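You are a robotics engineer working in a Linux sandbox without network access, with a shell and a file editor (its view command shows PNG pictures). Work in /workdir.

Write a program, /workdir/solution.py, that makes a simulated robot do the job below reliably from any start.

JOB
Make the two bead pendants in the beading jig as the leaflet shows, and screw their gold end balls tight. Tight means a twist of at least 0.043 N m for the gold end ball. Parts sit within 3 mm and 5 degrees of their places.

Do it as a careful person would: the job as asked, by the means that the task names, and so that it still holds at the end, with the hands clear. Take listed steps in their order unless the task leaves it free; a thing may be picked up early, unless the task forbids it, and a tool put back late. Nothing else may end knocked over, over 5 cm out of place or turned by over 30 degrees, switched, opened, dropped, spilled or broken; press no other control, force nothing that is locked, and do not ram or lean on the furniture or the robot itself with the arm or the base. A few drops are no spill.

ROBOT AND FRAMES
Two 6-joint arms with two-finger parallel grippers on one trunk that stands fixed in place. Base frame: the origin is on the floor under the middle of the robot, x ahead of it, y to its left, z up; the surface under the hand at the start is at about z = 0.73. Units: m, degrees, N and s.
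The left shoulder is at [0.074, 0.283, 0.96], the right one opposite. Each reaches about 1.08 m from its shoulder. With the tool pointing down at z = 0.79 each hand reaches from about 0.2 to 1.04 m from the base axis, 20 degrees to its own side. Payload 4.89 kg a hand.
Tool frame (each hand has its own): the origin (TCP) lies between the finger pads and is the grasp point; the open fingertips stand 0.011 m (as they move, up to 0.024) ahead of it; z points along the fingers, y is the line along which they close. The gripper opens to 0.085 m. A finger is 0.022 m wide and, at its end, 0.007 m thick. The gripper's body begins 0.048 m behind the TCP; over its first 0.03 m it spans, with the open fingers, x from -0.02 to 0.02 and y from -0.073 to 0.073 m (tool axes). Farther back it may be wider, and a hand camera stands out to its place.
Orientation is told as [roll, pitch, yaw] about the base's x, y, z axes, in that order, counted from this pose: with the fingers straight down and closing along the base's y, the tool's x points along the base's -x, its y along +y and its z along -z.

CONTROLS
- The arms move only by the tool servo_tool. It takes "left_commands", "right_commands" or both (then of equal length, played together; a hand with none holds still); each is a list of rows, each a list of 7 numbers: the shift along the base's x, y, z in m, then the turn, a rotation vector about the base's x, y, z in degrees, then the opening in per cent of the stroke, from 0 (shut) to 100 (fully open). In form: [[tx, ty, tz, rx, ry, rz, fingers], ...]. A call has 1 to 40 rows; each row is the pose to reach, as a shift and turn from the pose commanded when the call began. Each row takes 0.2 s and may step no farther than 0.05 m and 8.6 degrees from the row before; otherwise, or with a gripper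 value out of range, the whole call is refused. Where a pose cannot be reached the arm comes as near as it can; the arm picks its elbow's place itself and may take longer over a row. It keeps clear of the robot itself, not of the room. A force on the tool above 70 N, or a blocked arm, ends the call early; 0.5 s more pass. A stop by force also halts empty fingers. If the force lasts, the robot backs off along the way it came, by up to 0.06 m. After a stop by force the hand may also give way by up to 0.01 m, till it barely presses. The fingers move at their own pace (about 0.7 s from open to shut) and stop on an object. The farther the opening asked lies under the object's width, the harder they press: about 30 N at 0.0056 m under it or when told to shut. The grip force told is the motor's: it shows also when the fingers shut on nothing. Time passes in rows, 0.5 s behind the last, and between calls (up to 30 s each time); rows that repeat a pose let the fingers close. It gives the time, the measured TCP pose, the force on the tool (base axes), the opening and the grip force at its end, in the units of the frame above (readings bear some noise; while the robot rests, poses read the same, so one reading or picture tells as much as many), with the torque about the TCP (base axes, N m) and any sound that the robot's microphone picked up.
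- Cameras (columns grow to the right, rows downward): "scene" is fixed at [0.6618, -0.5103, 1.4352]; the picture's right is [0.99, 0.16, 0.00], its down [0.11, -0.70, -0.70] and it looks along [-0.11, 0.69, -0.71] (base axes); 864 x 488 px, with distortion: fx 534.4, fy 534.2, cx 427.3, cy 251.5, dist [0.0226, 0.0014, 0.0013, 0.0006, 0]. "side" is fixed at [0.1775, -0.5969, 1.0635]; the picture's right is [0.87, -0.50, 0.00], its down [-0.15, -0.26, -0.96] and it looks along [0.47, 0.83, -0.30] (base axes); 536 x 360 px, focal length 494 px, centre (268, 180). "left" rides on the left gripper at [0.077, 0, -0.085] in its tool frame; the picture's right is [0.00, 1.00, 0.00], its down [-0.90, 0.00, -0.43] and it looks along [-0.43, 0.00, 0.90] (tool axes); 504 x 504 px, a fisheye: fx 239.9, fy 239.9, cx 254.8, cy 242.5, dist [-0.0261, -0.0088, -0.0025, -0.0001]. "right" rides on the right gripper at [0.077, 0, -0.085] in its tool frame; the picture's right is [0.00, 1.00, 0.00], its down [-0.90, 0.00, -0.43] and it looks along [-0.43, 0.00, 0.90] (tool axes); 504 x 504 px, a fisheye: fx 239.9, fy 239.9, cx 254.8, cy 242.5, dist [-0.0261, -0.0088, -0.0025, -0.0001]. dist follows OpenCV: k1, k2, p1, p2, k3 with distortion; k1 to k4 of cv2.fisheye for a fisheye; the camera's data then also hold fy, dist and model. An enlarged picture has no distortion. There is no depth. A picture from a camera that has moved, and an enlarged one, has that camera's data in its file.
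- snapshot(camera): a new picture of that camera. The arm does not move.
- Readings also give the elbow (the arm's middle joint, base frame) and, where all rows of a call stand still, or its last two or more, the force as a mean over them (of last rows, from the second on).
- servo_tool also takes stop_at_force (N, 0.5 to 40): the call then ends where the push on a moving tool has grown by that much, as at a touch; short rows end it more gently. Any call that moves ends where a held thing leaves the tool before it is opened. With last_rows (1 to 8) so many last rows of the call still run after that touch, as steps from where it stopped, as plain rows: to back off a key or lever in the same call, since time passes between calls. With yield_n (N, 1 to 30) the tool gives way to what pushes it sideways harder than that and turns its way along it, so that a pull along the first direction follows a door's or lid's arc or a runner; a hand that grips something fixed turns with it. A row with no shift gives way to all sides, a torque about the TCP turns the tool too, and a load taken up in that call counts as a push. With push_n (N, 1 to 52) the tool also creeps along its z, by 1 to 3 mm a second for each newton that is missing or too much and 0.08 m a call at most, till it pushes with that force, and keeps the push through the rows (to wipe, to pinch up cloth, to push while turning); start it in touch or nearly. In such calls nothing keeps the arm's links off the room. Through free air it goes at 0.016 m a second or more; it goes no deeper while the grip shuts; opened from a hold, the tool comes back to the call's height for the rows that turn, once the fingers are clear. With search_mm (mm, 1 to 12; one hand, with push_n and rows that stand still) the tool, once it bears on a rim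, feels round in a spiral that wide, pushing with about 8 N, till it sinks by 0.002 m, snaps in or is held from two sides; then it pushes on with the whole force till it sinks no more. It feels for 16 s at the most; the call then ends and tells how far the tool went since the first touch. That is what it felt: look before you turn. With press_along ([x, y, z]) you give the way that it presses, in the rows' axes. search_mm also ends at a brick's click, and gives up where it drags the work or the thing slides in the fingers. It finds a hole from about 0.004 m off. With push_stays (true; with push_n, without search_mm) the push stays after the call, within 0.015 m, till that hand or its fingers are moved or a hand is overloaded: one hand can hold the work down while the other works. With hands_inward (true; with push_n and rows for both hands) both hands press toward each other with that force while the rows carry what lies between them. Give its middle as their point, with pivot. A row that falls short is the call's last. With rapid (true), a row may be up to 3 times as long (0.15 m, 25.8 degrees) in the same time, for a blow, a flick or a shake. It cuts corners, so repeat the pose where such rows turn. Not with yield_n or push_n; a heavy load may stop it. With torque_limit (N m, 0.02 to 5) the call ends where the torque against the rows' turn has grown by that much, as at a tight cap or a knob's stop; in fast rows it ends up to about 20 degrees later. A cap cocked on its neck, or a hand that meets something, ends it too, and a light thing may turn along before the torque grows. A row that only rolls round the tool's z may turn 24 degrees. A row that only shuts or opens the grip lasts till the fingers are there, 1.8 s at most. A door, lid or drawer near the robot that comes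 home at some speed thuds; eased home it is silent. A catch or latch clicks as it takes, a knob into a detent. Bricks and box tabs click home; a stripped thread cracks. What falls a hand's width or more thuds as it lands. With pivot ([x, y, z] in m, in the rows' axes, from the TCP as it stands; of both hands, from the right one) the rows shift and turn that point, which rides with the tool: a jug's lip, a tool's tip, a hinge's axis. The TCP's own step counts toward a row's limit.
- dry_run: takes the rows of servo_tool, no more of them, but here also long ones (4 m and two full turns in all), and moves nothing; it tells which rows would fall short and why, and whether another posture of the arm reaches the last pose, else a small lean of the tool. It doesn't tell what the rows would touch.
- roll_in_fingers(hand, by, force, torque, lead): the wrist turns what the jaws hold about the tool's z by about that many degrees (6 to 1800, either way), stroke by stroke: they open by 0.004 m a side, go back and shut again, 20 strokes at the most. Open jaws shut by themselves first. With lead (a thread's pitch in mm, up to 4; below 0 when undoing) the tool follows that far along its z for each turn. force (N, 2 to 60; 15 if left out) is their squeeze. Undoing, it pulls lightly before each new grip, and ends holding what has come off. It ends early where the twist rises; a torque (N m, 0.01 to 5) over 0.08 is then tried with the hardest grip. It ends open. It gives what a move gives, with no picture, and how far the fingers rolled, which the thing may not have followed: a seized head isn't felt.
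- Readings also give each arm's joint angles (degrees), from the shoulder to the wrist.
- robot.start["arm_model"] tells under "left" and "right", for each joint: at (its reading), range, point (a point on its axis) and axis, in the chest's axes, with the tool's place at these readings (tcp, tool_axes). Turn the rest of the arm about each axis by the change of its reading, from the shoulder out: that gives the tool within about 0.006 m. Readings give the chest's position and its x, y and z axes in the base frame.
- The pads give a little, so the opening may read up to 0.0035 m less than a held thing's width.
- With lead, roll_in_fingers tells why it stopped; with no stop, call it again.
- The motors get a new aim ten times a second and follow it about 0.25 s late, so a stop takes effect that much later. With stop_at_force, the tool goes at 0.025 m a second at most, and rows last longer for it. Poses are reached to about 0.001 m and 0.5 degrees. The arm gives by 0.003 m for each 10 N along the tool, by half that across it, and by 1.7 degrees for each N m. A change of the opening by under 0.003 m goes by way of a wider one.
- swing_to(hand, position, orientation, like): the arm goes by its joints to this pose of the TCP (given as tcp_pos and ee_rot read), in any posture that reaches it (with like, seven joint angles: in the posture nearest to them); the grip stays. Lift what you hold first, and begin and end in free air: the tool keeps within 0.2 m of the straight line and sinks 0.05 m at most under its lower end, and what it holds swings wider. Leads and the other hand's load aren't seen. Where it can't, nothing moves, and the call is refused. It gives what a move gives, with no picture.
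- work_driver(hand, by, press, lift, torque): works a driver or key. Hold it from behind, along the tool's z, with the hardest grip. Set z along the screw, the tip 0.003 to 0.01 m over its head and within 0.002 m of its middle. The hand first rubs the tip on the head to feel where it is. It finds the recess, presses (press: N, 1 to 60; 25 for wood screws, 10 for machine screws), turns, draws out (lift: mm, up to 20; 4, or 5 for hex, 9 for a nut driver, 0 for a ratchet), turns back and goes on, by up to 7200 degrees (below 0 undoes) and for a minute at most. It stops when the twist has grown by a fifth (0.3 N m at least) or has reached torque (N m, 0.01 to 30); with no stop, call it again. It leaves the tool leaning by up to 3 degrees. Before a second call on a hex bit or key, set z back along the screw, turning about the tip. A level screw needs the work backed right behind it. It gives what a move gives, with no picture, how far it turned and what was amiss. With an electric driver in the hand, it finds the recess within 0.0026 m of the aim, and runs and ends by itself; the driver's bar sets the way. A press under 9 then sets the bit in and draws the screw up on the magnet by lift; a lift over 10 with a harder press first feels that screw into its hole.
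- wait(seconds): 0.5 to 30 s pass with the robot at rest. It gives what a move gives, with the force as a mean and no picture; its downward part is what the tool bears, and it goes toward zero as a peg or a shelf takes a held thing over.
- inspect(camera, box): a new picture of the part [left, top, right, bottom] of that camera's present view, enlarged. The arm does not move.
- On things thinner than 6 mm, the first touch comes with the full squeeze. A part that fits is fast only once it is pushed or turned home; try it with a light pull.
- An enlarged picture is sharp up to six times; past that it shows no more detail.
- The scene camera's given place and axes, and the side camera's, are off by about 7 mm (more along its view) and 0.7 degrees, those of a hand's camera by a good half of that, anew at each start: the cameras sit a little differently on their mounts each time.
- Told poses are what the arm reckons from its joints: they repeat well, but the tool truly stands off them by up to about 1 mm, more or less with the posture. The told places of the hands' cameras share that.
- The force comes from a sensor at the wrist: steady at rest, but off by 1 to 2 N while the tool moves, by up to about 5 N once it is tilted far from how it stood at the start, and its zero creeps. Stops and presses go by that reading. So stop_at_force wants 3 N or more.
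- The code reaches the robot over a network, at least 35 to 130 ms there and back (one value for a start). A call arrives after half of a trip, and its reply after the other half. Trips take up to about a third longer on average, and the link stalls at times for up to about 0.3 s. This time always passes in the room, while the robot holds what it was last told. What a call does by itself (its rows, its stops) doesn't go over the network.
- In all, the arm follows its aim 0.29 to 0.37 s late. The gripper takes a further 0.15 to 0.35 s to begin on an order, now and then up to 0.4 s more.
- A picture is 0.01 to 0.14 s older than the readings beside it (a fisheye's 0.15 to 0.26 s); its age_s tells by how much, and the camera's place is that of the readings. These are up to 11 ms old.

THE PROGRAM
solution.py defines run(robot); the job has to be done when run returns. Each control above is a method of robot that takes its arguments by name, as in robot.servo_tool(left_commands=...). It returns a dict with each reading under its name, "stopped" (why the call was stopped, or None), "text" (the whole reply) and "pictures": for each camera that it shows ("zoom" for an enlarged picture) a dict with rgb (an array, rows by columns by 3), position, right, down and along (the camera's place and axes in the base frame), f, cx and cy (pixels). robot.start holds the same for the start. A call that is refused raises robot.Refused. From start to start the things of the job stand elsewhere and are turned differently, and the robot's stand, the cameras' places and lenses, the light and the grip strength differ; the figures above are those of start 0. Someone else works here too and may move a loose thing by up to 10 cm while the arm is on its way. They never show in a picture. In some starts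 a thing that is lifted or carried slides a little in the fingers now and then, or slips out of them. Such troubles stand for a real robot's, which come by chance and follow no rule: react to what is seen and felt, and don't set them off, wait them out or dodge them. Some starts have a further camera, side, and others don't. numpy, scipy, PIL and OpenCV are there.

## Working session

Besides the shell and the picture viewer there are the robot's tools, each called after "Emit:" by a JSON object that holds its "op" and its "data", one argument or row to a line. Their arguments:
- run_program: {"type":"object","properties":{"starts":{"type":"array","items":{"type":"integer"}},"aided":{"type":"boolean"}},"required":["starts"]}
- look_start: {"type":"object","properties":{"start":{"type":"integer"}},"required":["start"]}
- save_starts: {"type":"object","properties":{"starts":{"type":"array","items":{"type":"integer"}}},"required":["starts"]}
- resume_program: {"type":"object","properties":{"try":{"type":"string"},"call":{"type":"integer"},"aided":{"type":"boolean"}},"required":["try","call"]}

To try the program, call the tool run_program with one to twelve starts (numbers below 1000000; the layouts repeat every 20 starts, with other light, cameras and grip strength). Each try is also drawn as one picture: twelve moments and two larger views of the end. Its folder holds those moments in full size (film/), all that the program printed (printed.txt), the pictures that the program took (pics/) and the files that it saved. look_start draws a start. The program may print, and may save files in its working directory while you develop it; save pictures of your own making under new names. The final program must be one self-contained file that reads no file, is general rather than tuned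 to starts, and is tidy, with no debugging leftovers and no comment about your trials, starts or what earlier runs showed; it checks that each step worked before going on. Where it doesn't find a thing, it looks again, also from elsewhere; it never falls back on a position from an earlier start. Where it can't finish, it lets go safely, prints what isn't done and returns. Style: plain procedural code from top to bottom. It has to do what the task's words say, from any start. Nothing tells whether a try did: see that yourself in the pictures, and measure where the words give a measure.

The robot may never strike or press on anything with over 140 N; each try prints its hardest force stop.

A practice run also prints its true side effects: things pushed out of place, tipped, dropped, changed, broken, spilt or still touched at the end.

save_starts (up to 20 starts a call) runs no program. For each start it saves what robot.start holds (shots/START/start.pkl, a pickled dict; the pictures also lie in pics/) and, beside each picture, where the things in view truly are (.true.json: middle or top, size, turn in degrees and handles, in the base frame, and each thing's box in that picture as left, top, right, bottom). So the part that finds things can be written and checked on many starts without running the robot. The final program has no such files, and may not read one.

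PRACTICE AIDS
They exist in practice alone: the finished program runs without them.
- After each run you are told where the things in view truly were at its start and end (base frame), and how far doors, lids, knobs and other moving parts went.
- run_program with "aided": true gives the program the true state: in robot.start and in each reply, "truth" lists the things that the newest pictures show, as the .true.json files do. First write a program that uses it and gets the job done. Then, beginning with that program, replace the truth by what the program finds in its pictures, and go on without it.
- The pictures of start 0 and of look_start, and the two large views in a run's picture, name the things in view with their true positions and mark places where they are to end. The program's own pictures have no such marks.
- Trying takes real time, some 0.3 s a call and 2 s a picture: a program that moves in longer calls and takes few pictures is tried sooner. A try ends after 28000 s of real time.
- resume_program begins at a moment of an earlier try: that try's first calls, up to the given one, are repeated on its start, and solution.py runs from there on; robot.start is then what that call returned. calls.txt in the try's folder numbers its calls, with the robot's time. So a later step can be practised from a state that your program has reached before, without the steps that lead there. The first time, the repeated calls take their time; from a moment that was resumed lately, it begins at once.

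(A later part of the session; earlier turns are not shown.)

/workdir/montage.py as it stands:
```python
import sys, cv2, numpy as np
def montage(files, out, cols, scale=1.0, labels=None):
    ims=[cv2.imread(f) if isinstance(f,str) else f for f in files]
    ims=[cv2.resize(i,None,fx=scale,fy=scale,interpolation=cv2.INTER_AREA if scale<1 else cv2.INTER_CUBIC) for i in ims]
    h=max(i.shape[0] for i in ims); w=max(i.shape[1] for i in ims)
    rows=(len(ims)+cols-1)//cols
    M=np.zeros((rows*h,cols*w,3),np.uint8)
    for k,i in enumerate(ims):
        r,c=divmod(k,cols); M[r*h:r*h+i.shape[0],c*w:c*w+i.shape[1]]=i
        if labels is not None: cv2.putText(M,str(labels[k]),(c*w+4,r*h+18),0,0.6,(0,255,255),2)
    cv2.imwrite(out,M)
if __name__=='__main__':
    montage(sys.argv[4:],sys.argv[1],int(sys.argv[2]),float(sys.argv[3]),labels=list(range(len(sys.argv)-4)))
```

View /workdir/tmp/a.png

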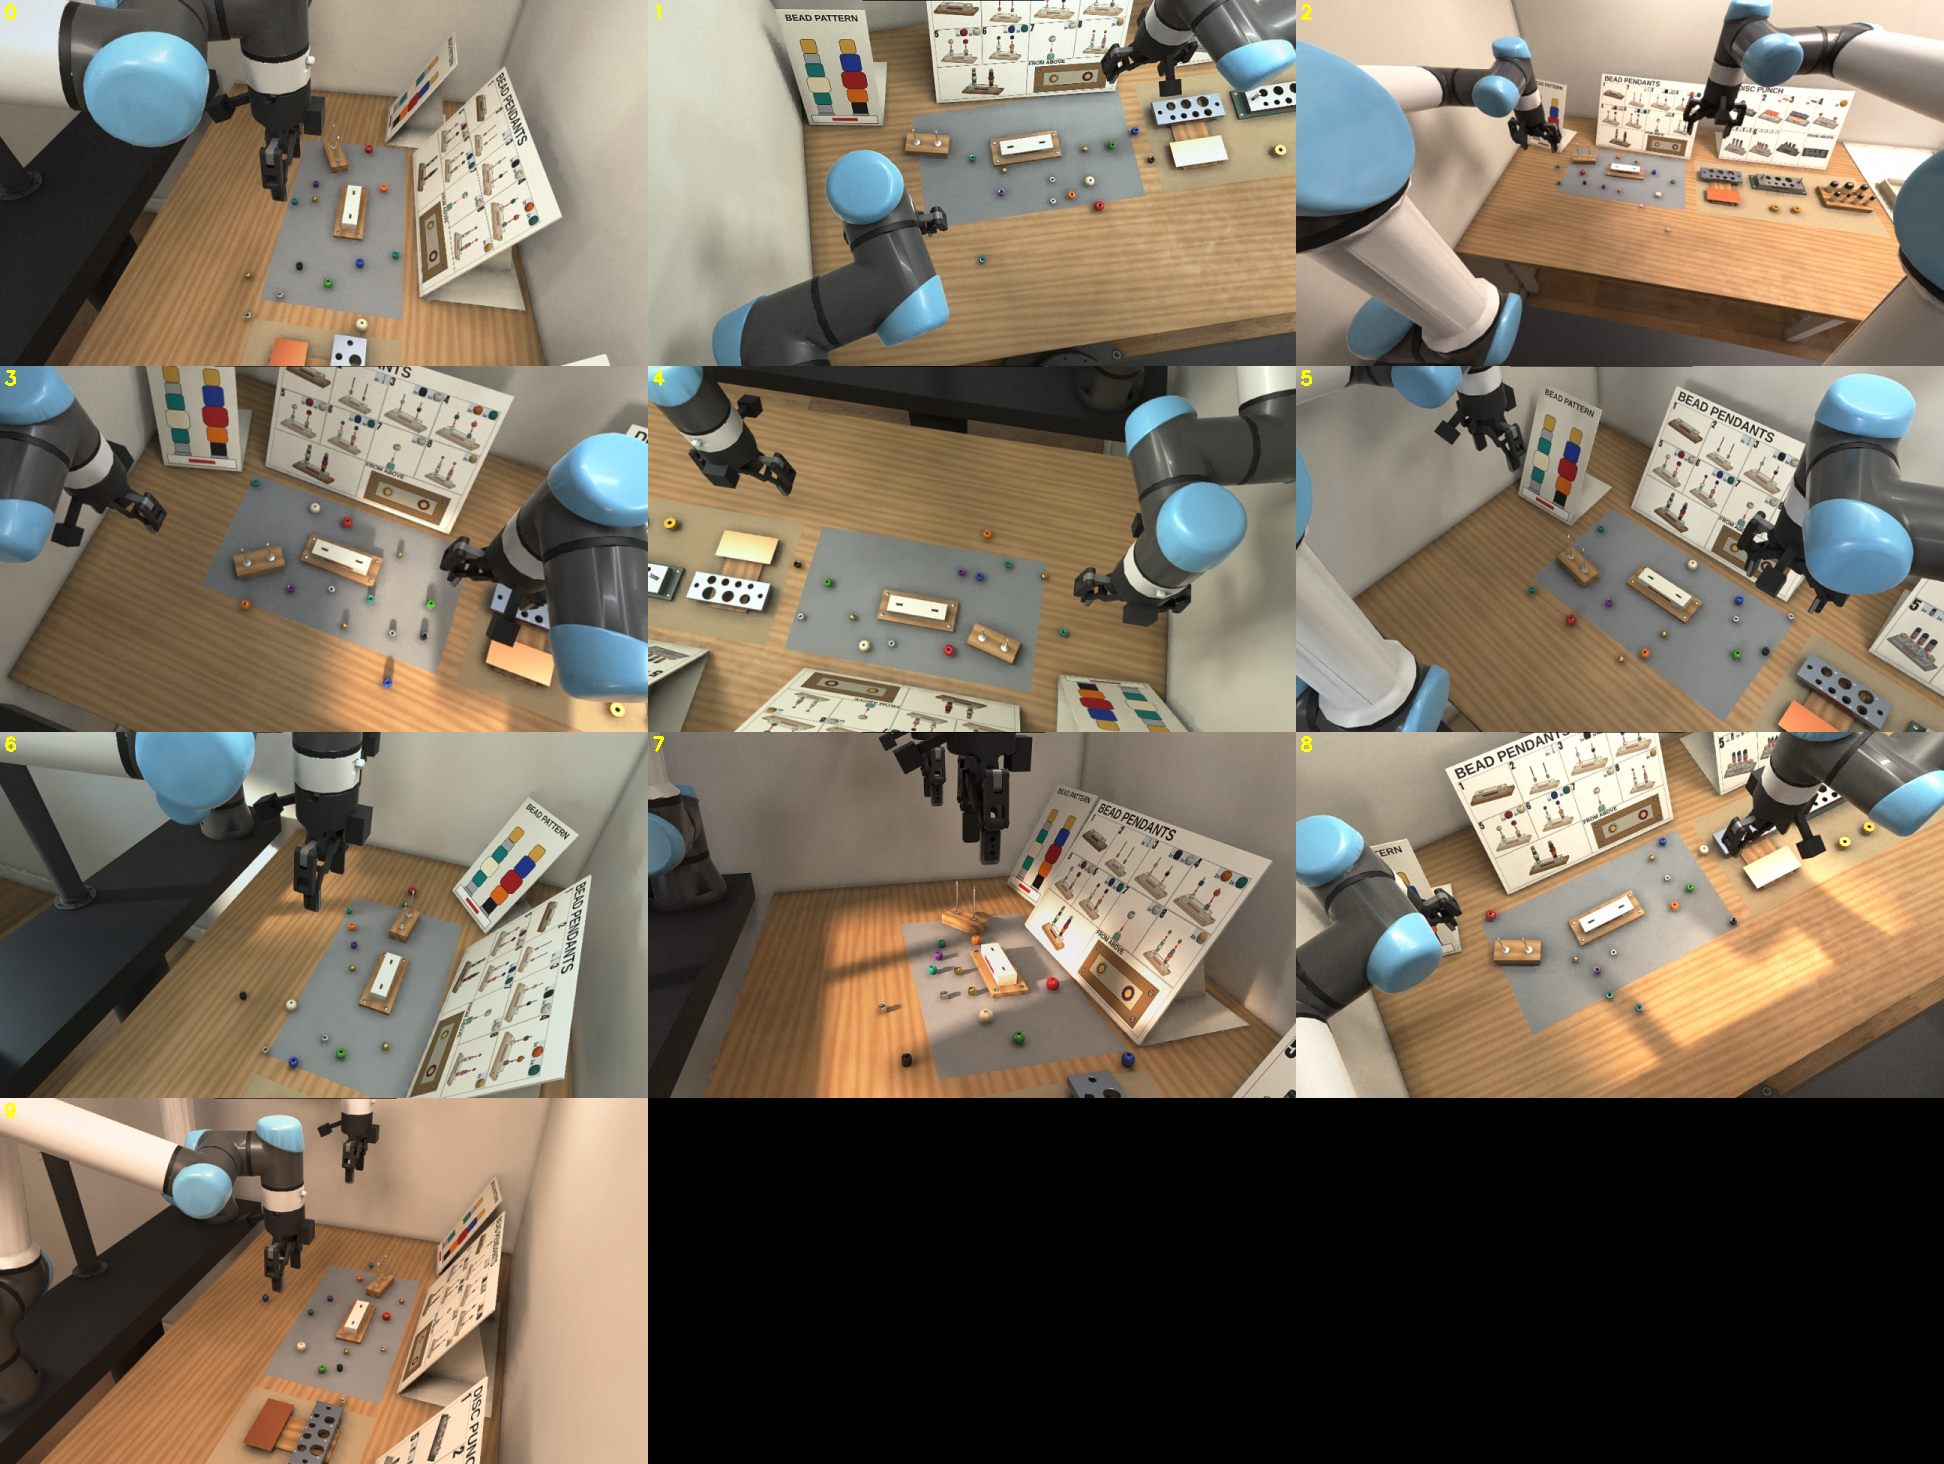

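View /workdir/tmp/b.png

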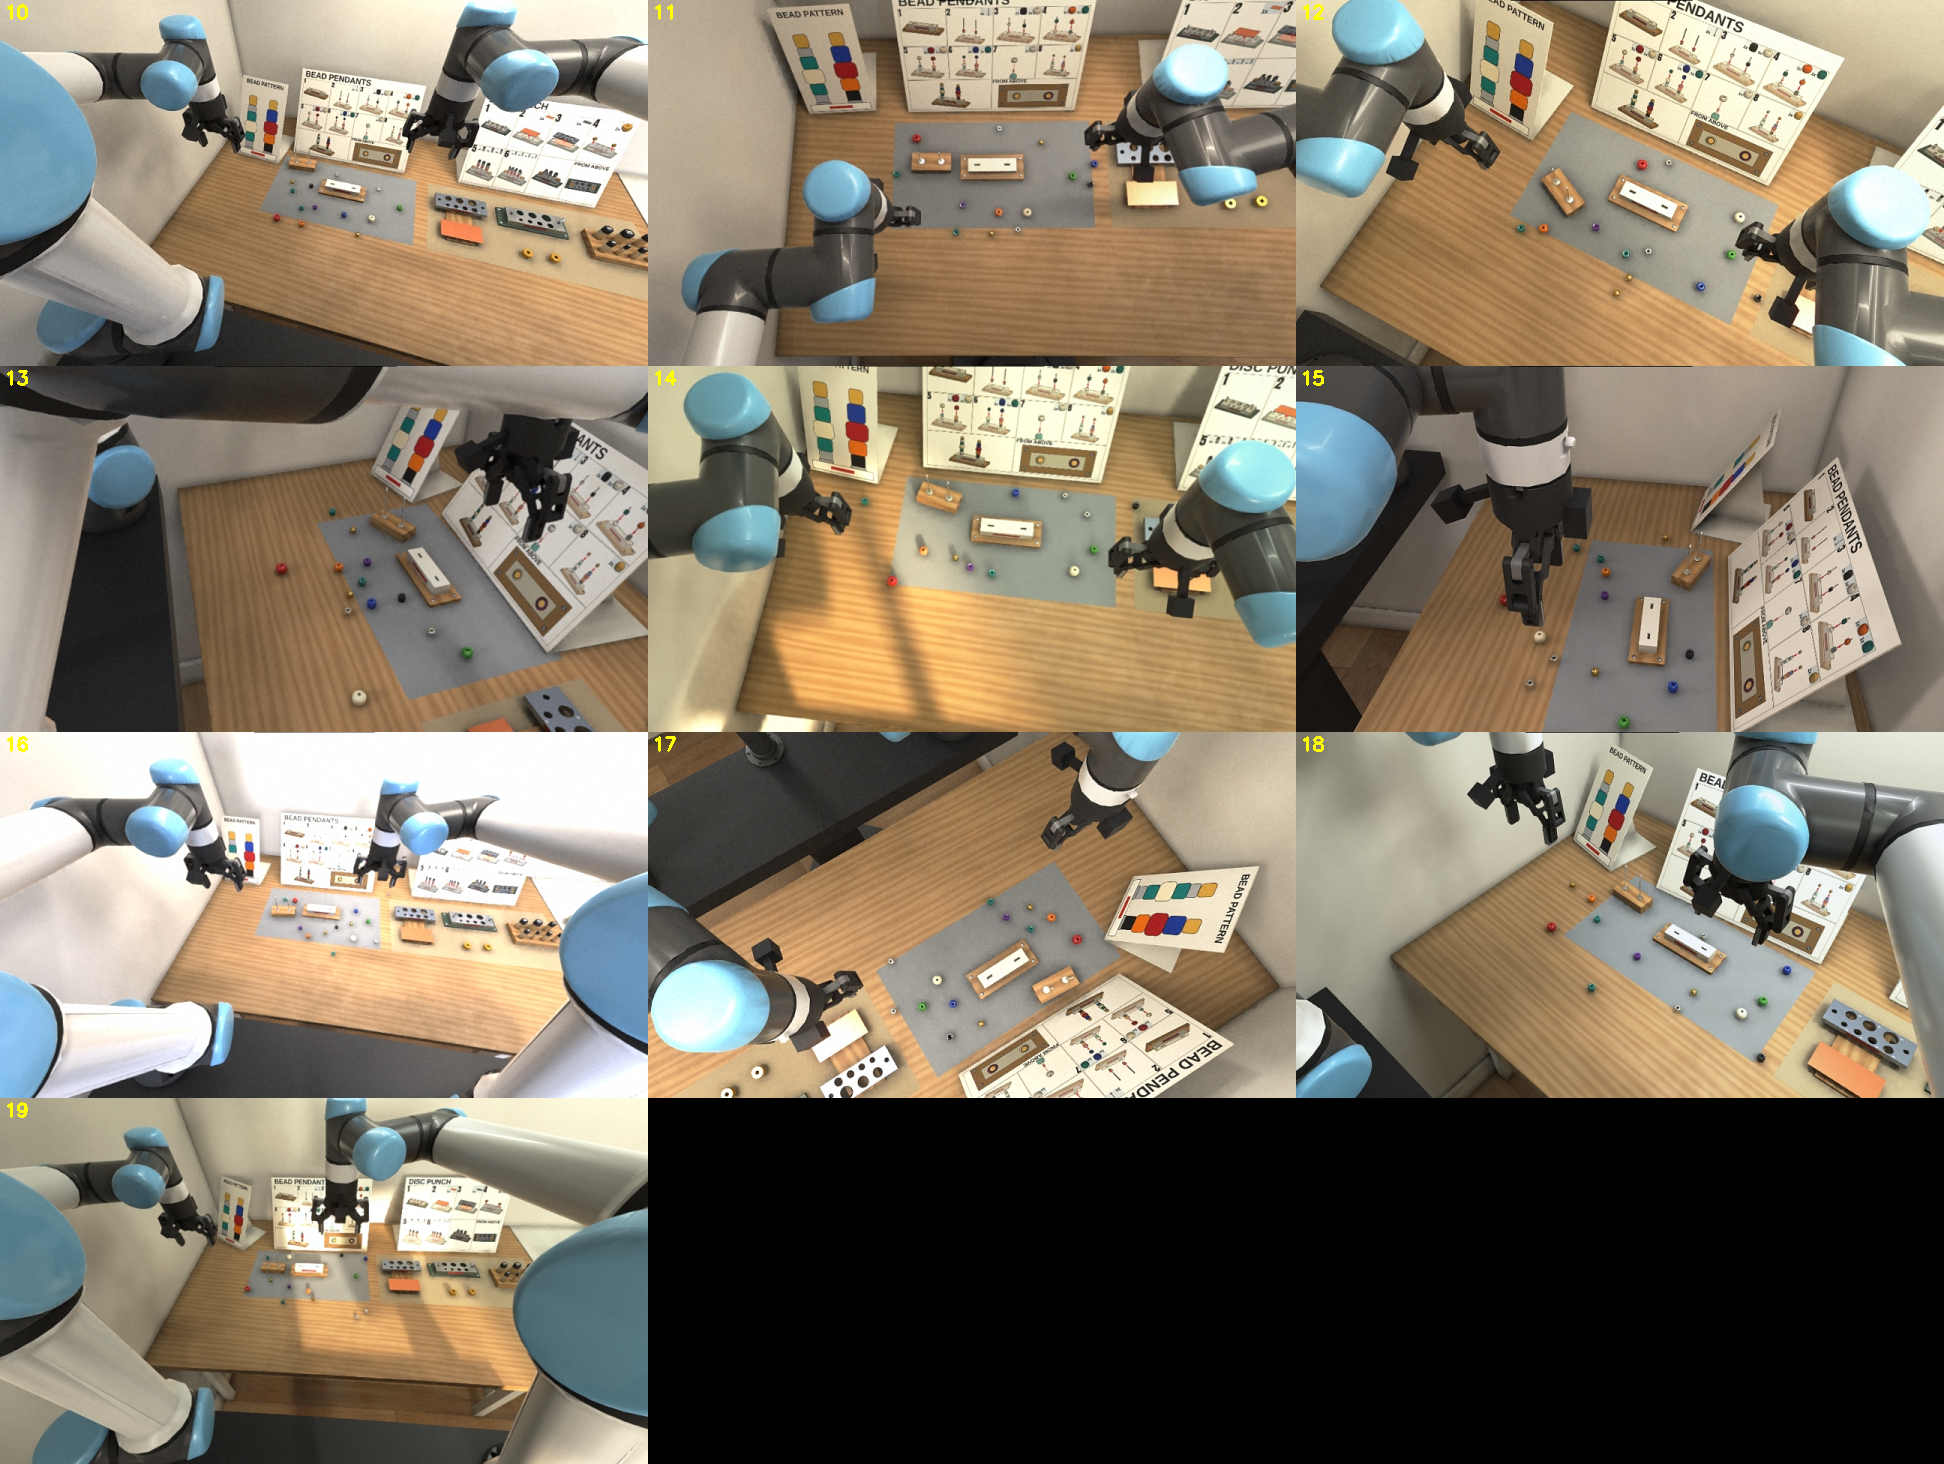

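```bash
cd /workdir; cat > solution.py <<'E'
import numpy as np, cv2
def run(robot):
    for i,b in enumerate([[330,0,600,160],[330,0,470,80],[460,0,600,80],[330,60,470,160],[460,60,600,160],[150,0,310,160],[400,190,520,250],[335,190,420,240]]):
        r=robot.inspect(camera='scene',box=b)
        p=r['pictures']['zoom']
        print({a:(b if a!='rgb' else b.shape) for a,b in p.items()})
    print(r['text'])
E
python3 - <<'E'
import json,pickle,numpy as np
for s in range(20):
    d=pickle.load(open(f'/workdir/shots/{s}/start.pkl','rb'))
    th={}
    for c in d['pictures']:
        for t in json.load(open(f'/workdir/shots/{s}/pics/000_{c}.true.json'))['things']:
            th[(t['name'],tuple(t['centre']))]=t
    print(s,list(d['pictures']),d['left_tcp_pos'],d['left_ee_rot'],d['right_tcp_pos'],d['right_ee_rot'],d['chest position'],d['pictures']['scene']['position'],d['pictures']['scene']['f'],d['pictures']['left']['f'],d['pictures']['left']['rgb'].shape,len(th))
    print('   ',' '.join(f"{k[0].split()[0]}({k[1][0]:.2f},{k[1][1]:.2f},{t['foot_top_z'][0]}{',%d'%t['yaw'] if k[0][:3] in('fin','pen') else ''}{' T%d'%t['tilt'] if t['tilt'] else ''})" for k,t in sorted(th.items())))
E
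```

```text
0 ['scene', 'right', 'left', 'side'] [0.4573, 0.3246, 1.0185] [0.0, -0.1, 0.0] [0.5509, -0.1028, 1.0333] [0.0, 0.0, 0.0] [-0.0001, 0.0001, 0.96] [ 0.6618 -0.5103  1.4352] 534.4 239.9 (504, 504, 3) 16
    black(0.55,-0.07,0.73) blue(0.67,-0.04,0.73) cream(0.69,-0.17,0.73) findings(0.58,0.27,0.73,-68) gold(0.45,-0.10,0.73) gold(0.55,0.12,0.73) green(0.61,-0.10,0.73) orange(0.71,0.18,0.73) pendant(0.57,0.29,0.738,-68) pendant(0.59,0.25,0.738,-68) purple(0.54,0.17,0.73) red(0.66,0.32,0.73) silver(0.48,-0.19,0.73) silver(0.53,-0.14,0.73) teal(0.50,0.10,0.73) teal(0.74,-0.01,0.73)
1 ['scene', 'right', 'left', 'side'] [0.4257, 0.3654, 1.0441] [0.1, -0.1, 0.0] [0.659, -0.0821, 0.9999] [0.0, 0.0, 0.0] [0.0001, -0.0, 0.96] [0.2742 0.2755 1.802 ] 663.0 239.9 (504, 504, 3) 16
    black(0.57,-0.18,0.73) blue(0.64,-0.16,0.73) cream(0.54,-0.03,0.73) gold(0.59,0.15,0.73) gold(0.61,-0.04,0.73) green(0.61,-0.10,0.73) guide(0.67,-0.28,0.746) orange(0.51,0.02,0.73) pendant(0.67,0.29,0.738,-103) pendant(0.68,0.34,0.738,-103) pendant(0.86,0.06,0.73,-95) red(0.48,-0.04,0.73) silver(0.51,0.06,0.73) silver(0.56,0.05,0.73) teal(0.40,0.23,0.73) teal(0.63,0.22,0.73)
2 ['scene', 'right', 'left', 'side'] [0.5607, 0.3422, 0.9789] [0.0, 0.0, -0.1] [0.6078, -0.1404, 1.062] [0.0, 0.0, 0.0] [0.0, 0.0002, 0.9599] [-0.0039  0.0136  1.4973] 343.8 239.9 (504, 504, 3) 16
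    black(0.65,0.25,0.73) blue(0.75,-0.02,0.73) cream(0.64,-0.04,0.73) findings(0.78,0.28,0.73,-82) gold(0.63,0.11,0.73) gold(0.81,0.06,0.73) green(0.71,-0.10,0.73) orange(0.82,0.14,0.73) pendant(0.78,0.30,0.738,-82) pendant(0.78,0.26,0.738,-82) purple(0.64,0.17,0.73) red(0.70,0.27,0.73) silver(0.49,-0.09,0.73) silver(0.58,0.01,0.73) teal(0.63,0.35,0.73) teal(0.72,0.38,0.73)
3 ['scene', 'right', 'left', 'side'] [0.4921, 0.4008, 0.9986] [0.0, 0.0, 0.1] [0.546, -0.1261, 1.0693] [0.0, 0.0, 0.0] [-0.0001, -0.0001, 0.96] [0.2824 0.0126 1.681 ] 663.0 239.9 (504, 504, 3) 16
    black(0.55,-0.10,0.73) blue(0.44,-0.07,0.73) cream(0.73,0.19,0.73) findings(0.57,0.25,0.73,-55) gold(0.51,0.04,0.73) gold(0.69,-0.01,0.73) green(0.61,-0.10,0.73) orange(0.48,0.24,0.73) pendant(0.56,0.27,0.738,-55) pendant(0.58,0.23,0.738,-55) purple(0.54,0.17,0.73) red(0.72,0.11,0.73) silver(0.53,-0.05,0.73) silver(0.57,0.09,0.73) teal(0.58,0.01,0.73) teal(0.74,0.33,0.73)
4 ['scene', 'right', 'left', 'side'] [0.6412, 0.4254, 1.0057] [0.0, 0.0, 0.0] [0.5339, -0.1727, 0.9883] [0.0, 0.0, -0.1] [0.0001, 0.0, 0.9602] [0.8769 0.2418 1.7065] 663.0 239.9 (504, 504, 3) 16
    bead(0.79,0.48,0.73) black(0.58,-0.17,0.73) blue(0.55,0.21,0.73) copper(0.57,-0.28,0.746) cream(0.73,0.01,0.73) gold(0.52,0.34,0.73) gold(0.68,-0.03,0.73) green(0.61,-0.10,0.73) orange(0.45,0.21,0.73) pendant(0.67,0.23,0.738,-104) pendant(0.69,0.28,0.738,-104) red(0.71,0.17,0.73) silver(0.69,-0.13,0.73) silver(0.71,0.06,0.73) teal(0.51,0.26,0.73) teal(0.63,0.39,0.73)
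5 ['scene', 'right', 'left', 'side'] [0.5313, 0.5262, 1.0069] [0.0, 0.0, 0.0] [0.5596, -0.0331, 1.0676] [0.0, 0.0, 0.0] [-0.0, -0.0001, 0.96] [ 0.1208 -0.1129  1.6322] 663.0 239.9 (504, 504, 3) 16
    bead(0.73,0.57,0.73) black(0.66,-0.04,0.73) blue(0.72,0.06,0.73) cream(0.74,0.19,0.73) findings(0.57,0.38,0.73,-98) gold(0.46,0.17,0.73) gold(0.56,0.14,0.73) green(0.61,0.00,0.73) orange(0.50,0.14,0.73) pendant(0.57,0.36,0.738,-98) pendant(0.57,0.40,0.738,-98) red(0.46,0.30,0.73) silver(0.68,0.04,0.73) silver(0.76,-0.04,0.73) teal(0.46,0.42,0.73) teal(0.69,0.42,0.73)
6 ['scene', 'right', 'left', 'side'] [0.4582, 0.3227, 1.0284] [0.0, 0.0, 0.0] [0.5584, -0.0487, 1.0722] [0.0, 0.0, 0.0] [0.0, 0.0001, 0.96] [ 0.7298 -0.4791  1.4307] 565.1 239.9 (504, 504, 3) 16
    black(0.38,-0.06,0.73) blue(0.54,-0.15,0.73) cream(0.48,-0.04,0.73) findings(0.63,0.28,0.73,-96) gold(0.56,0.10,0.73) gold(0.68,-0.05,0.73) green(0.61,-0.10,0.73) orange(0.52,0.22,0.73) pendant(0.63,0.25,0.738,-96) pendant(0.64,0.30,0.738,-96) purple(0.54,0.17,0.73) red(0.62,0.41,0.73) silver(0.48,-0.14,0.73) silver(0.57,-0.08,0.73) teal(0.49,0.28,0.73) teal(0.61,0.35,0.73)
7 ['scene', 'right', 'left', 'side'] [0.5624, 0.3199, 1.0076] [0.0, 0.0, 0.0] [0.554, -0.087, 1.0264] [0.0, -0.1, 0.0] [-0.0001, 0.0, 0.96] [ 0.4059 -0.6585  1.1885] 663.0 239.9 (504, 504, 3) 16
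    black(0.45,-0.11,0.73) blue(0.74,-0.17,0.73) cream(0.58,-0.04,0.73) findings(0.62,0.30,0.73,-53) gold(0.57,0.11,0.73) gold(0.58,0.04,0.73) green(0.61,-0.10,0.73) orange(0.63,0.22,0.73) pendant(0.61,0.32,0.738,-53) pendant(0.64,0.28,0.738,-53) purple(0.54,0.17,0.73) red(0.71,0.03,0.73) silver(0.43,0.02,0.73) silver(0.53,0.04,0.73) teal(0.52,0.12,0.73) teal(0.56,0.22,0.73)
8 ['scene', 'right', 'left', 'side'] [0.6554, 0.407, 0.9998] [0.0, 0.0, 0.0] [0.5425, -0.1408, 1.0271] [0.0, 0.0, 0.0] [0.0001, 0.0002, 0.96] [0.2971 0.2484 1.7305] 655.0 239.9 (504, 504, 3) 16
    bead(0.82,0.47,0.73) black(0.50,-0.14,0.73) blue(0.74,-0.10,0.73) cream(0.68,-0.17,0.73) findings(0.66,0.30,0.73,-118) gold(0.59,0.20,0.73) gold(0.72,-0.06,0.73) green(0.61,-0.10,0.73) orange(0.59,-0.05,0.73) pendant(0.65,0.28,0.738,-118) pendant(0.67,0.32,0.738,-118) red(0.76,0.32,0.73) silver(0.56,0.12,0.73) silver(0.66,-0.07,0.73) teal(0.43,0.13,0.73) teal(0.48,0.17,0.73)
9 ['scene', 'right', 'left', 'side'] [0.5632, 0.2967, 1.0499] [0.0, 0.0, 0.0] [0.5476, -0.1191, 0.9897] [0.0, 0.0, 0.0] [0.0, -0.0, 0.9601] [ 0.8746 -0.861   1.5121] 663.0 239.9 (504, 504, 3) 16
    black(0.65,-0.08,0.73) blue(0.38,0.11,0.73) copper(0.57,-0.28,0.746) cream(0.54,-0.04,0.73) gold(0.65,-0.02,0.73) gold(0.73,0.22,0.73) green(0.61,-0.10,0.73) orange(0.59,0.29,0.73) pendant(0.65,0.25,0.738,-101) pendant(0.66,0.29,0.738,-101) plate(0.62,-0.28,0.73) red(0.70,0.14,0.73) silver(0.68,-0.17,0.73) silver(0.73,0.02,0.73) teal(0.52,0.09,0.73) teal(0.60,0.37,0.73)
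10 ['scene', 'right', 'left', 'side'] [0.4962, 0.4146, 0.9819] [0.0, 0.0, 0.0] [0.5508, -0.1068, 1.0418] [-0.1, -0.1, 0.0] [-0.0, -0.0001, 0.96] [-0.0059  0.0199  1.4963] 383.9 239.9 (504, 504, 3) 16
    bead(0.79,0.43,0.73) black(0.63,0.20,0.73) blue(0.54,0.07,0.73) copper(0.57,-0.28,0.746) cream(0.55,-0.01,0.73) gold(0.48,0.02,0.73) gold(0.63,0.27,0.73) green(0.61,-0.10,0.73) orange(0.47,0.19,0.73) pendant(0.71,0.29,0.738,-86) pendant(0.72,0.24,0.738,-86) red(0.47,0.27,0.73) silver(0.68,-0.02,0.73) silver(0.70,0.13,0.73) teal(0.53,0.21,0.73) teal(0.59,0.26,0.73)
11 ['scene', 'right', 'left', 'side'] [0.4696, 0.3062, 0.9871] [0.0, 0.0, 0.0] [0.6084, -0.1311, 1.0026] [0.0, 0.0, 0.0] [-0.0, 0.0002, 0.9601] [0.3586 0.1338 1.7927] 590.5 239.9 (504, 504, 3) 16
    black(0.59,-0.14,0.73) blue(0.64,-0.15,0.73) cream(0.52,0.01,0.73) gold(0.47,0.10,0.73) gold(0.70,-0.03,0.73) green(0.61,-0.10,0.73) guide(0.67,-0.28,0.746) orange(0.53,0.08,0.73) pendant(0.65,0.22,0.738,-91) pendant(0.65,0.27,0.738,-91) purple(0.54,0.17,0.73) red(0.71,0.28,0.73) silver(0.48,0.04,0.73) silver(0.74,0.08,0.73) teal(0.48,0.18,0.73) teal(0.62,0.33,0.73)
12 ['scene', 'right', 'left', 'side'] [0.4923, 0.3634, 1.0247] [0.0, 0.0, 0.0] [0.5439, -0.1363, 1.014] [0.0, 0.0, 0.0] [0.0, -0.0001, 0.9602] [0.3154 0.0125 1.7106] 663.0 239.9 (504, 504, 3) 16
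    black(0.56,-0.18,0.73) blue(0.53,-0.07,0.73) copper(0.57,-0.28,0.746) cream(0.69,-0.09,0.73) findings(0.58,0.26,0.73,-117) gold(0.44,0.07,0.73) gold(0.48,0.06,0.73) green(0.61,-0.10,0.73) orange(0.49,0.26,0.73) pendant(0.57,0.24,0.738,-117) pendant(0.59,0.28,0.738,-117) red(0.71,0.14,0.73) silver(0.55,0.05,0.73) silver(0.74,0.10,0.73) teal(0.47,0.30,0.73) teal(0.52,0.09,0.73)
13 ['scene', 'right', 'left', 'side'] [0.4775, 0.4364, 1.0316] [0.0, 0.0, 0.0] [0.6417, -0.0807, 0.9894] [0.0, 0.0, 0.0] [0.0, -0.0, 0.9599] [ 0.2379 -0.5475  1.3659] 663.0 239.9 (504, 504, 3) 16
    black(0.57,0.05,0.73) blue(0.51,0.05,0.73) cream(0.42,-0.13,0.73) gold(0.48,0.09,0.73) gold(0.55,0.28,0.73) green(0.61,-0.10,0.73) guide(0.67,-0.28,0.746) orange(0.48,0.17,0.73) pendant(0.63,0.29,0.738,-65) pendant(0.65,0.24,0.738,-65) pendant(0.85,0.07,0.73,-94) red(0.37,0.20,0.73) silver(0.46,0.05,0.73) silver(0.58,-0.04,0.73) teal(0.51,0.12,0.73) teal(0.53,0.36,0.73)
14 ['scene', 'right', 'left', 'side'] [0.5698, 0.4109, 1.0596] [0.0, 0.0, 0.0] [0.5484, -0.1152, 1.0512] [0.0, 0.0, 0.0] [0.0002, -0.0, 0.9601] [0.2757 0.1246 1.7628] 663.0 239.9 (504, 504, 3) 16
    black(0.83,-0.19,0.73) blue(0.84,0.08,0.73) copper(0.67,-0.28,0.746) cream(0.66,-0.06,0.73) gold(0.66,0.20,0.73) gold(0.68,-0.15,0.73) green(0.71,-0.10,0.73) orange(0.67,0.28,0.73) pendant(0.80,0.23,0.738,-104) pendant(0.81,0.28,0.738,-104) plate(0.72,-0.28,0.73) red(0.59,0.33,0.73) silver(0.80,-0.08,0.73) silver(0.84,-0.03,0.73) teal(0.63,0.12,0.73) teal(0.78,0.43,0.73)
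15 ['scene', 'right', 'left', 'side'] [0.4687, 0.3891, 0.9839] [0.0, 0.0, 0.0] [0.6244, -0.137, 1.0692] [0.0, 0.0, 0.0] [0.0001, 0.0001, 0.9599] [ 0.7526 -0.5065  1.4479] 663.0 239.9 (504, 504, 3) 16
    black(0.81,0.05,0.73) blue(0.79,-0.03,0.73) copper(0.67,-0.28,0.746) cream(0.54,0.05,0.73) gold(0.65,-0.01,0.73) gold(0.75,0.36,0.73) green(0.71,-0.10,0.73) orange(0.64,0.23,0.73) pendant(0.80,0.24,0.738,-116) pendant(0.82,0.28,0.738,-116) purple(0.64,0.17,0.73) red(0.45,0.13,0.73) silver(0.55,-0.05,0.73) silver(0.58,0.01,0.73) teal(0.56,0.30,0.73) teal(0.62,0.27,0.73)
16 ['scene', 'right', 'left', 'side'] [0.4398, 0.347, 1.0403] [0.0, 0.0, 0.0] [0.5541, -0.0825, 1.0015] [0.0, 0.0, 0.1] [-0.0, 0.0001, 0.9598] [-0.0028  0.0117  1.4886] 321.0 239.9 (504, 504, 3) 16
    black(0.57,0.03,0.73) blue(0.66,-0.05,0.73) copper(0.57,-0.28,0.746) cream(0.52,-0.04,0.73) gold(0.53,0.07,0.73) gold(0.59,-0.03,0.73) green(0.61,-0.10,0.73) guide(0.67,-0.28,0.746) orange(0.51,0.13,0.73) pendant(0.61,0.28,0.738,-84) pendant(0.62,0.23,0.738,-84) red(0.68,0.22,0.73) silver(0.52,-0.13,0.73) silver(0.78,-0.19,0.73) teal(0.44,0.03,0.73) teal(0.69,0.26,0.73)
17 ['scene', 'right', 'left', 'side'] [0.5235, 0.3927, 1.0411] [0.0, -0.1, 0.1] [0.5526, -0.0965, 1.0444] [0.1, -0.2, -0.1] [-0.0001, 0.0, 0.96] [0.678 0.091 1.699] 559.8 239.9 (504, 504, 3) 16
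    black(0.70,0.02,0.73) blue(0.64,0.06,0.73) copper(0.57,-0.18,0.746) cream(0.58,0.06,0.73) gold(0.55,0.33,0.73) gold(0.71,0.09,0.73) green(0.61,0.00,0.73) guide(0.67,-0.18,0.746) orange(0.60,0.36,0.73) pendant(0.73,0.25,0.738,-95) pendant(0.73,0.30,0.738,-95) red(0.67,0.38,0.73) silver(0.49,-0.01,0.73) silver(0.59,-0.06,0.73) teal(0.49,0.26,0.73) teal(0.60,0.30,0.73)
18 ['scene', 'right', 'left', 'side'] [0.5313, 0.3222, 1.0734] [0.1, -0.1, 0.2] [0.5581, -0.0501, 1.0691] [0.0, 0.0, 0.0] [0.0001, 0.0, 0.9601] [ 0.1212 -0.2304  1.5469] 638.7 239.9 (504, 504, 3) 16
    black(0.60,-0.15,0.73) blue(0.81,-0.10,0.73) copper(0.67,-0.28,0.746) cream(0.66,-0.08,0.73) gold(0.64,0.02,0.73) gold(0.72,0.44,0.73) green(0.71,-0.10,0.73) orange(0.71,0.37,0.73) pendant(0.78,0.27,0.738,-95) pendant(0.78,0.32,0.738,-95) purple(0.64,0.17,0.73) red(0.58,0.37,0.73) silver(0.59,0.02,0.73) silver(0.79,0.09,0.73) teal(0.52,0.19,0.73) teal(0.67,0.31,0.73)
19 ['scene', 'right', 'left', 'side'] [0.5715, 0.4097, 1.0124] [0.1, -0.1, -0.2] [0.5601, -0.0168, 1.0785] [0.0, 0.0, 0.0] [-0.0002, 0.0001, 0.9601] [-0.0032  0.0043  1.4967] 339.5 239.9 (504, 504, 3) 16
    black(0.84,-0.04,0.73) blue(0.82,-0.14,0.73) cream(0.81,0.19,0.73) findings(0.74,0.25,0.73,-92) gold(0.58,0.07,0.73) gold(0.67,0.25,0.73) green(0.71,-0.10,0.73) orange(0.62,0.09,0.73) pendant(0.74,0.22,0.738,-92) pendant(0.74,0.27,0.738,-92) purple(0.64,0.17,0.73) red(0.62,0.33,0.73) silver(0.51,-0.09,0.73) silver(0.54,-0.13,0.73) teal(0.57,0.18,0.73) teal(0.81,0.29,0.73)
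```

Emit:
{"op": "run_program", "data": {
  "starts": [11],
  "aided": true
}}

```text
start 11: the program ran to its end; ended at 1 s after 8 calls; force stops 0; side effects: none; picture: runs/002_start11/film.png
truly, at the start (base frame, m): pendant bar middle [0.65, 0.269, 0.783], turned -91.0 degrees; silver spacer bead middle [0.483, 0.037, 0.735], turned 53.0 degrees; teal barrel bead middle [0.477, 0.184, 0.737], turned 159.0 degrees; cream round bead middle [0.524, 0.014, 0.739], turned 128.0 degrees; teal barrel bead middle [0.622, 0.332, 0.737], turned 44.0 degrees; silver spacer bead middle [0.738, 0.077, 0.735], turned 17.0 degrees; pendant bar middle [0.649, 0.221, 0.783], turned -91.0 degrees; black drum bead middle [0.593, -0.142, 0.736], turned 126.0 degrees; orange round bead middle [0.525, 0.082, 0.738], turned -9.0 degrees; red melon bead middle [0.713, 0.284, 0.739], turned -57.0 degrees; blue barrel bead middle [0.643, -0.153, 0.739], turned -15.0 degrees; gold end ball middle [0.474, 0.1, 0.737], turned -159.0 degrees; gold end ball middle [0.701, -0.026, 0.737], turned -52.0 degrees; green round bead middle [0.613, -0.099, 0.738], turned -90.0 degrees; purple barrel bead middle [0.543, 0.168, 0.737], turned -90.0 degrees; guide plate middle [0.668, -0.283, 0.751], turned -90.0 degrees
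truly, at the end (base frame, m): pendant bar middle [0.65, 0.269, 0.783], turned -91.0 degrees; silver spacer bead middle [0.483, 0.037, 0.735], turned 53.0 degrees; teal barrel bead middle [0.477, 0.184, 0.737], turned 159.0 degrees; cream round bead middle [0.524, 0.014, 0.739], turned 128.0 degrees; teal barrel bead middle [0.622, 0.332, 0.737], turned 44.0 degrees; silver spacer bead middle [0.738, 0.077, 0.735], turned 17.0 degrees; pendant bar middle [0.649, 0.221, 0.783], turned -91.0 degrees; black drum bead middle [0.593, -0.142, 0.736], turned 126.0 degrees; orange round bead middle [0.525, 0.082, 0.738], turned -9.0 degrees; red melon bead middle [0.713, 0.284, 0.739], turned -57.0 degrees; blue barrel bead middle [0.643, -0.153, 0.739], turned -15.0 degrees; gold end ball middle [0.474, 0.1, 0.737], turned -159.0 degrees; gold end ball middle [0.701, -0.026, 0.737], turned -52.0 degrees; green round bead middle [0.613, -0.099, 0.738], turned -90.0 degrees; purple barrel bead middle [0.543, 0.168, 0.737], turned -90.0 degrees; guide plate middle [0.668, -0.283, 0.751], turned -90.0 degrees
{'position': array([0.3586, 0.1338, 1.7927]), 'right': array([-0.0144, -0.9999,  0.    ]), 'down': array([-0.9768,  0.0141, -0.2138]), 'along': array([ 0.2138, -0.0031, -0.9769]), 'f': 1800.0, 'cx': 317.7, 'cy': 764.9, 'age_s': 0.055, 'rgb': (486, 864, 3)}
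{'position': array([0.3586, 0.1338, 1.7927]), 'right': array([-0.0144, -0.9999,  0.    ]), 'down': array([-0.9768,  0.0141, -0.2138]), 'along': array([ 0.2138, -0.0031, -0.9769]), 'f': 3609.4, 'cx': 598.6, 'cy': 1533.7, 'age_s': 0.068, 'rgb': (486, 864, 3)}
{'position': array([0.3586, 0.1338, 1.7927]), 'right': array([-0.0144, -0.9999,  0.    ]), 'down': array([-0.9768,  0.0141, -0.2138]), 'along': array([ 0.2138, -0.0031, -0.9769]), 'f': 3598.2, 'cx': -191.3, 'cy': 1529.0, 'age_s': 0.091, 'rgb': (486, 864, 3)}
{'position': array([0.3586, 0.1338, 1.7927]), 'right': array([-0.0144, -0.9999,  0.    ]), 'down': array([-0.9768,  0.0141, -0.2138]), 'along': array([ 0.2138, -0.0031, -0.9769]), 'f': 2878.0, 'cx': 564.9, 'cy': 932.5, 'age_s': 0.094, 'rgb': (486, 864, 3)}
{'position': array([0.3586, 0.1338, 1.7927]), 'right': array([-0.0144, -0.9999,  0.    ]), 'down': array([-0.9768,  0.0141, -0.2138]), 'along': array([ 0.2138, -0.0031, -0.9769]), 'f': 2873.2, 'cx': -66.3, 'cy': 930.9, 'age_s': 0.05, 'rgb': (486, 864, 3)}
{'position': array([0.3586, 0.1338, 1.7927]), 'right': array([-0.0144, -0.9999,  0.    ]), 'down': array([-0.9768,  0.0141, -0.2138]), 'along': array([ 0.2138, -0.0031, -0.9769]), 'f': 1801.0, 'cx': 1031.3, 'cy': 764.8, 'age_s': 0.053, 'rgb': (486, 864, 3)}
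{'position': array([0.3586, 0.1338, 1.7927]), 'right': array([-0.0144, -0.9999,  0.    ]), 'down': array([-0.9768,  0.0141, -0.2138]), 'along': array([ 0.2138, -0.0031, -0.9769]), 'f': 4253.7, 'cx': 196.7, 'cy': 470.0, 'age_s': 0.066, 'rgb': (486, 864, 3)}
{'position': array([0.3586, 0.1338, 1.7927]), 'right': array([-0.0144, -0.9999,  0.    ]), 'down': array([-0.9768,  0.0141, -0.2138]), 'along': array([ 0.2138, -0.0031, -0.9769]), 'f': 5741.7, 'cx': 915.9, 'cy': 597.9, 'age_s': 0.079, 'rgb': (486, 864, 3)}
9.72 times; it has an f, cx and cy of its own
```

```bash
cd /workdir; ls -R runs/002_start11 | head -60; python3 -c "
from montage import *
import glob
f=sorted(glob.glob('runs/002_start11/pics/*zoom*.png'))
print(f)
montage(f[1:5],'tmp/a.png',2,1)
montage([f[0],f[5],f[6],f[7]],'tmp/b.png',2,1)
"
```

```text
runs/002_start11:
calls.txt
film
film.png
pics
printed.txt
solution.py

runs/002_start11/film:
00_0s.png
01_0s.png
02_0s.png
03_0s.png
04_0s.png
05_0s.png
06_1s.png
07_1s.png
08_1s.png
09_1s.png
10_1s.png
11_1s.png

runs/002_start11/pics:
000_left.json
000_left.png
000_right.json
000_right.png
000_scene.json
000_scene.png
000_side.json
000_side.png
001_zoom.json
001_zoom.png
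002_zoom.json
002_zoom.png
003_zoom.json
003_zoom.png
004_zoom.json
004_zoom.png
005_zoom.json
005_zoom.png
006_zoom.json
006_zoom.png
007_zoom.json
007_zoom.png
008_zoom.json
008_zoom.png
['runs/002_start11/pics/001_zoom.png', 'runs/002_start11/pics/002_zoom.png', 'runs/002_start11/pics/003_zoom.png', 'runs/002_start11/pics/004_zoom.png', 'runs/002_start11/pics/005_zoom.png', 'runs/002_start11/pics/006_zoom.png', 'runs/002_start11/pics/007_zoom.png', 'runs/002_start11/pics/008_zoom.png']
```

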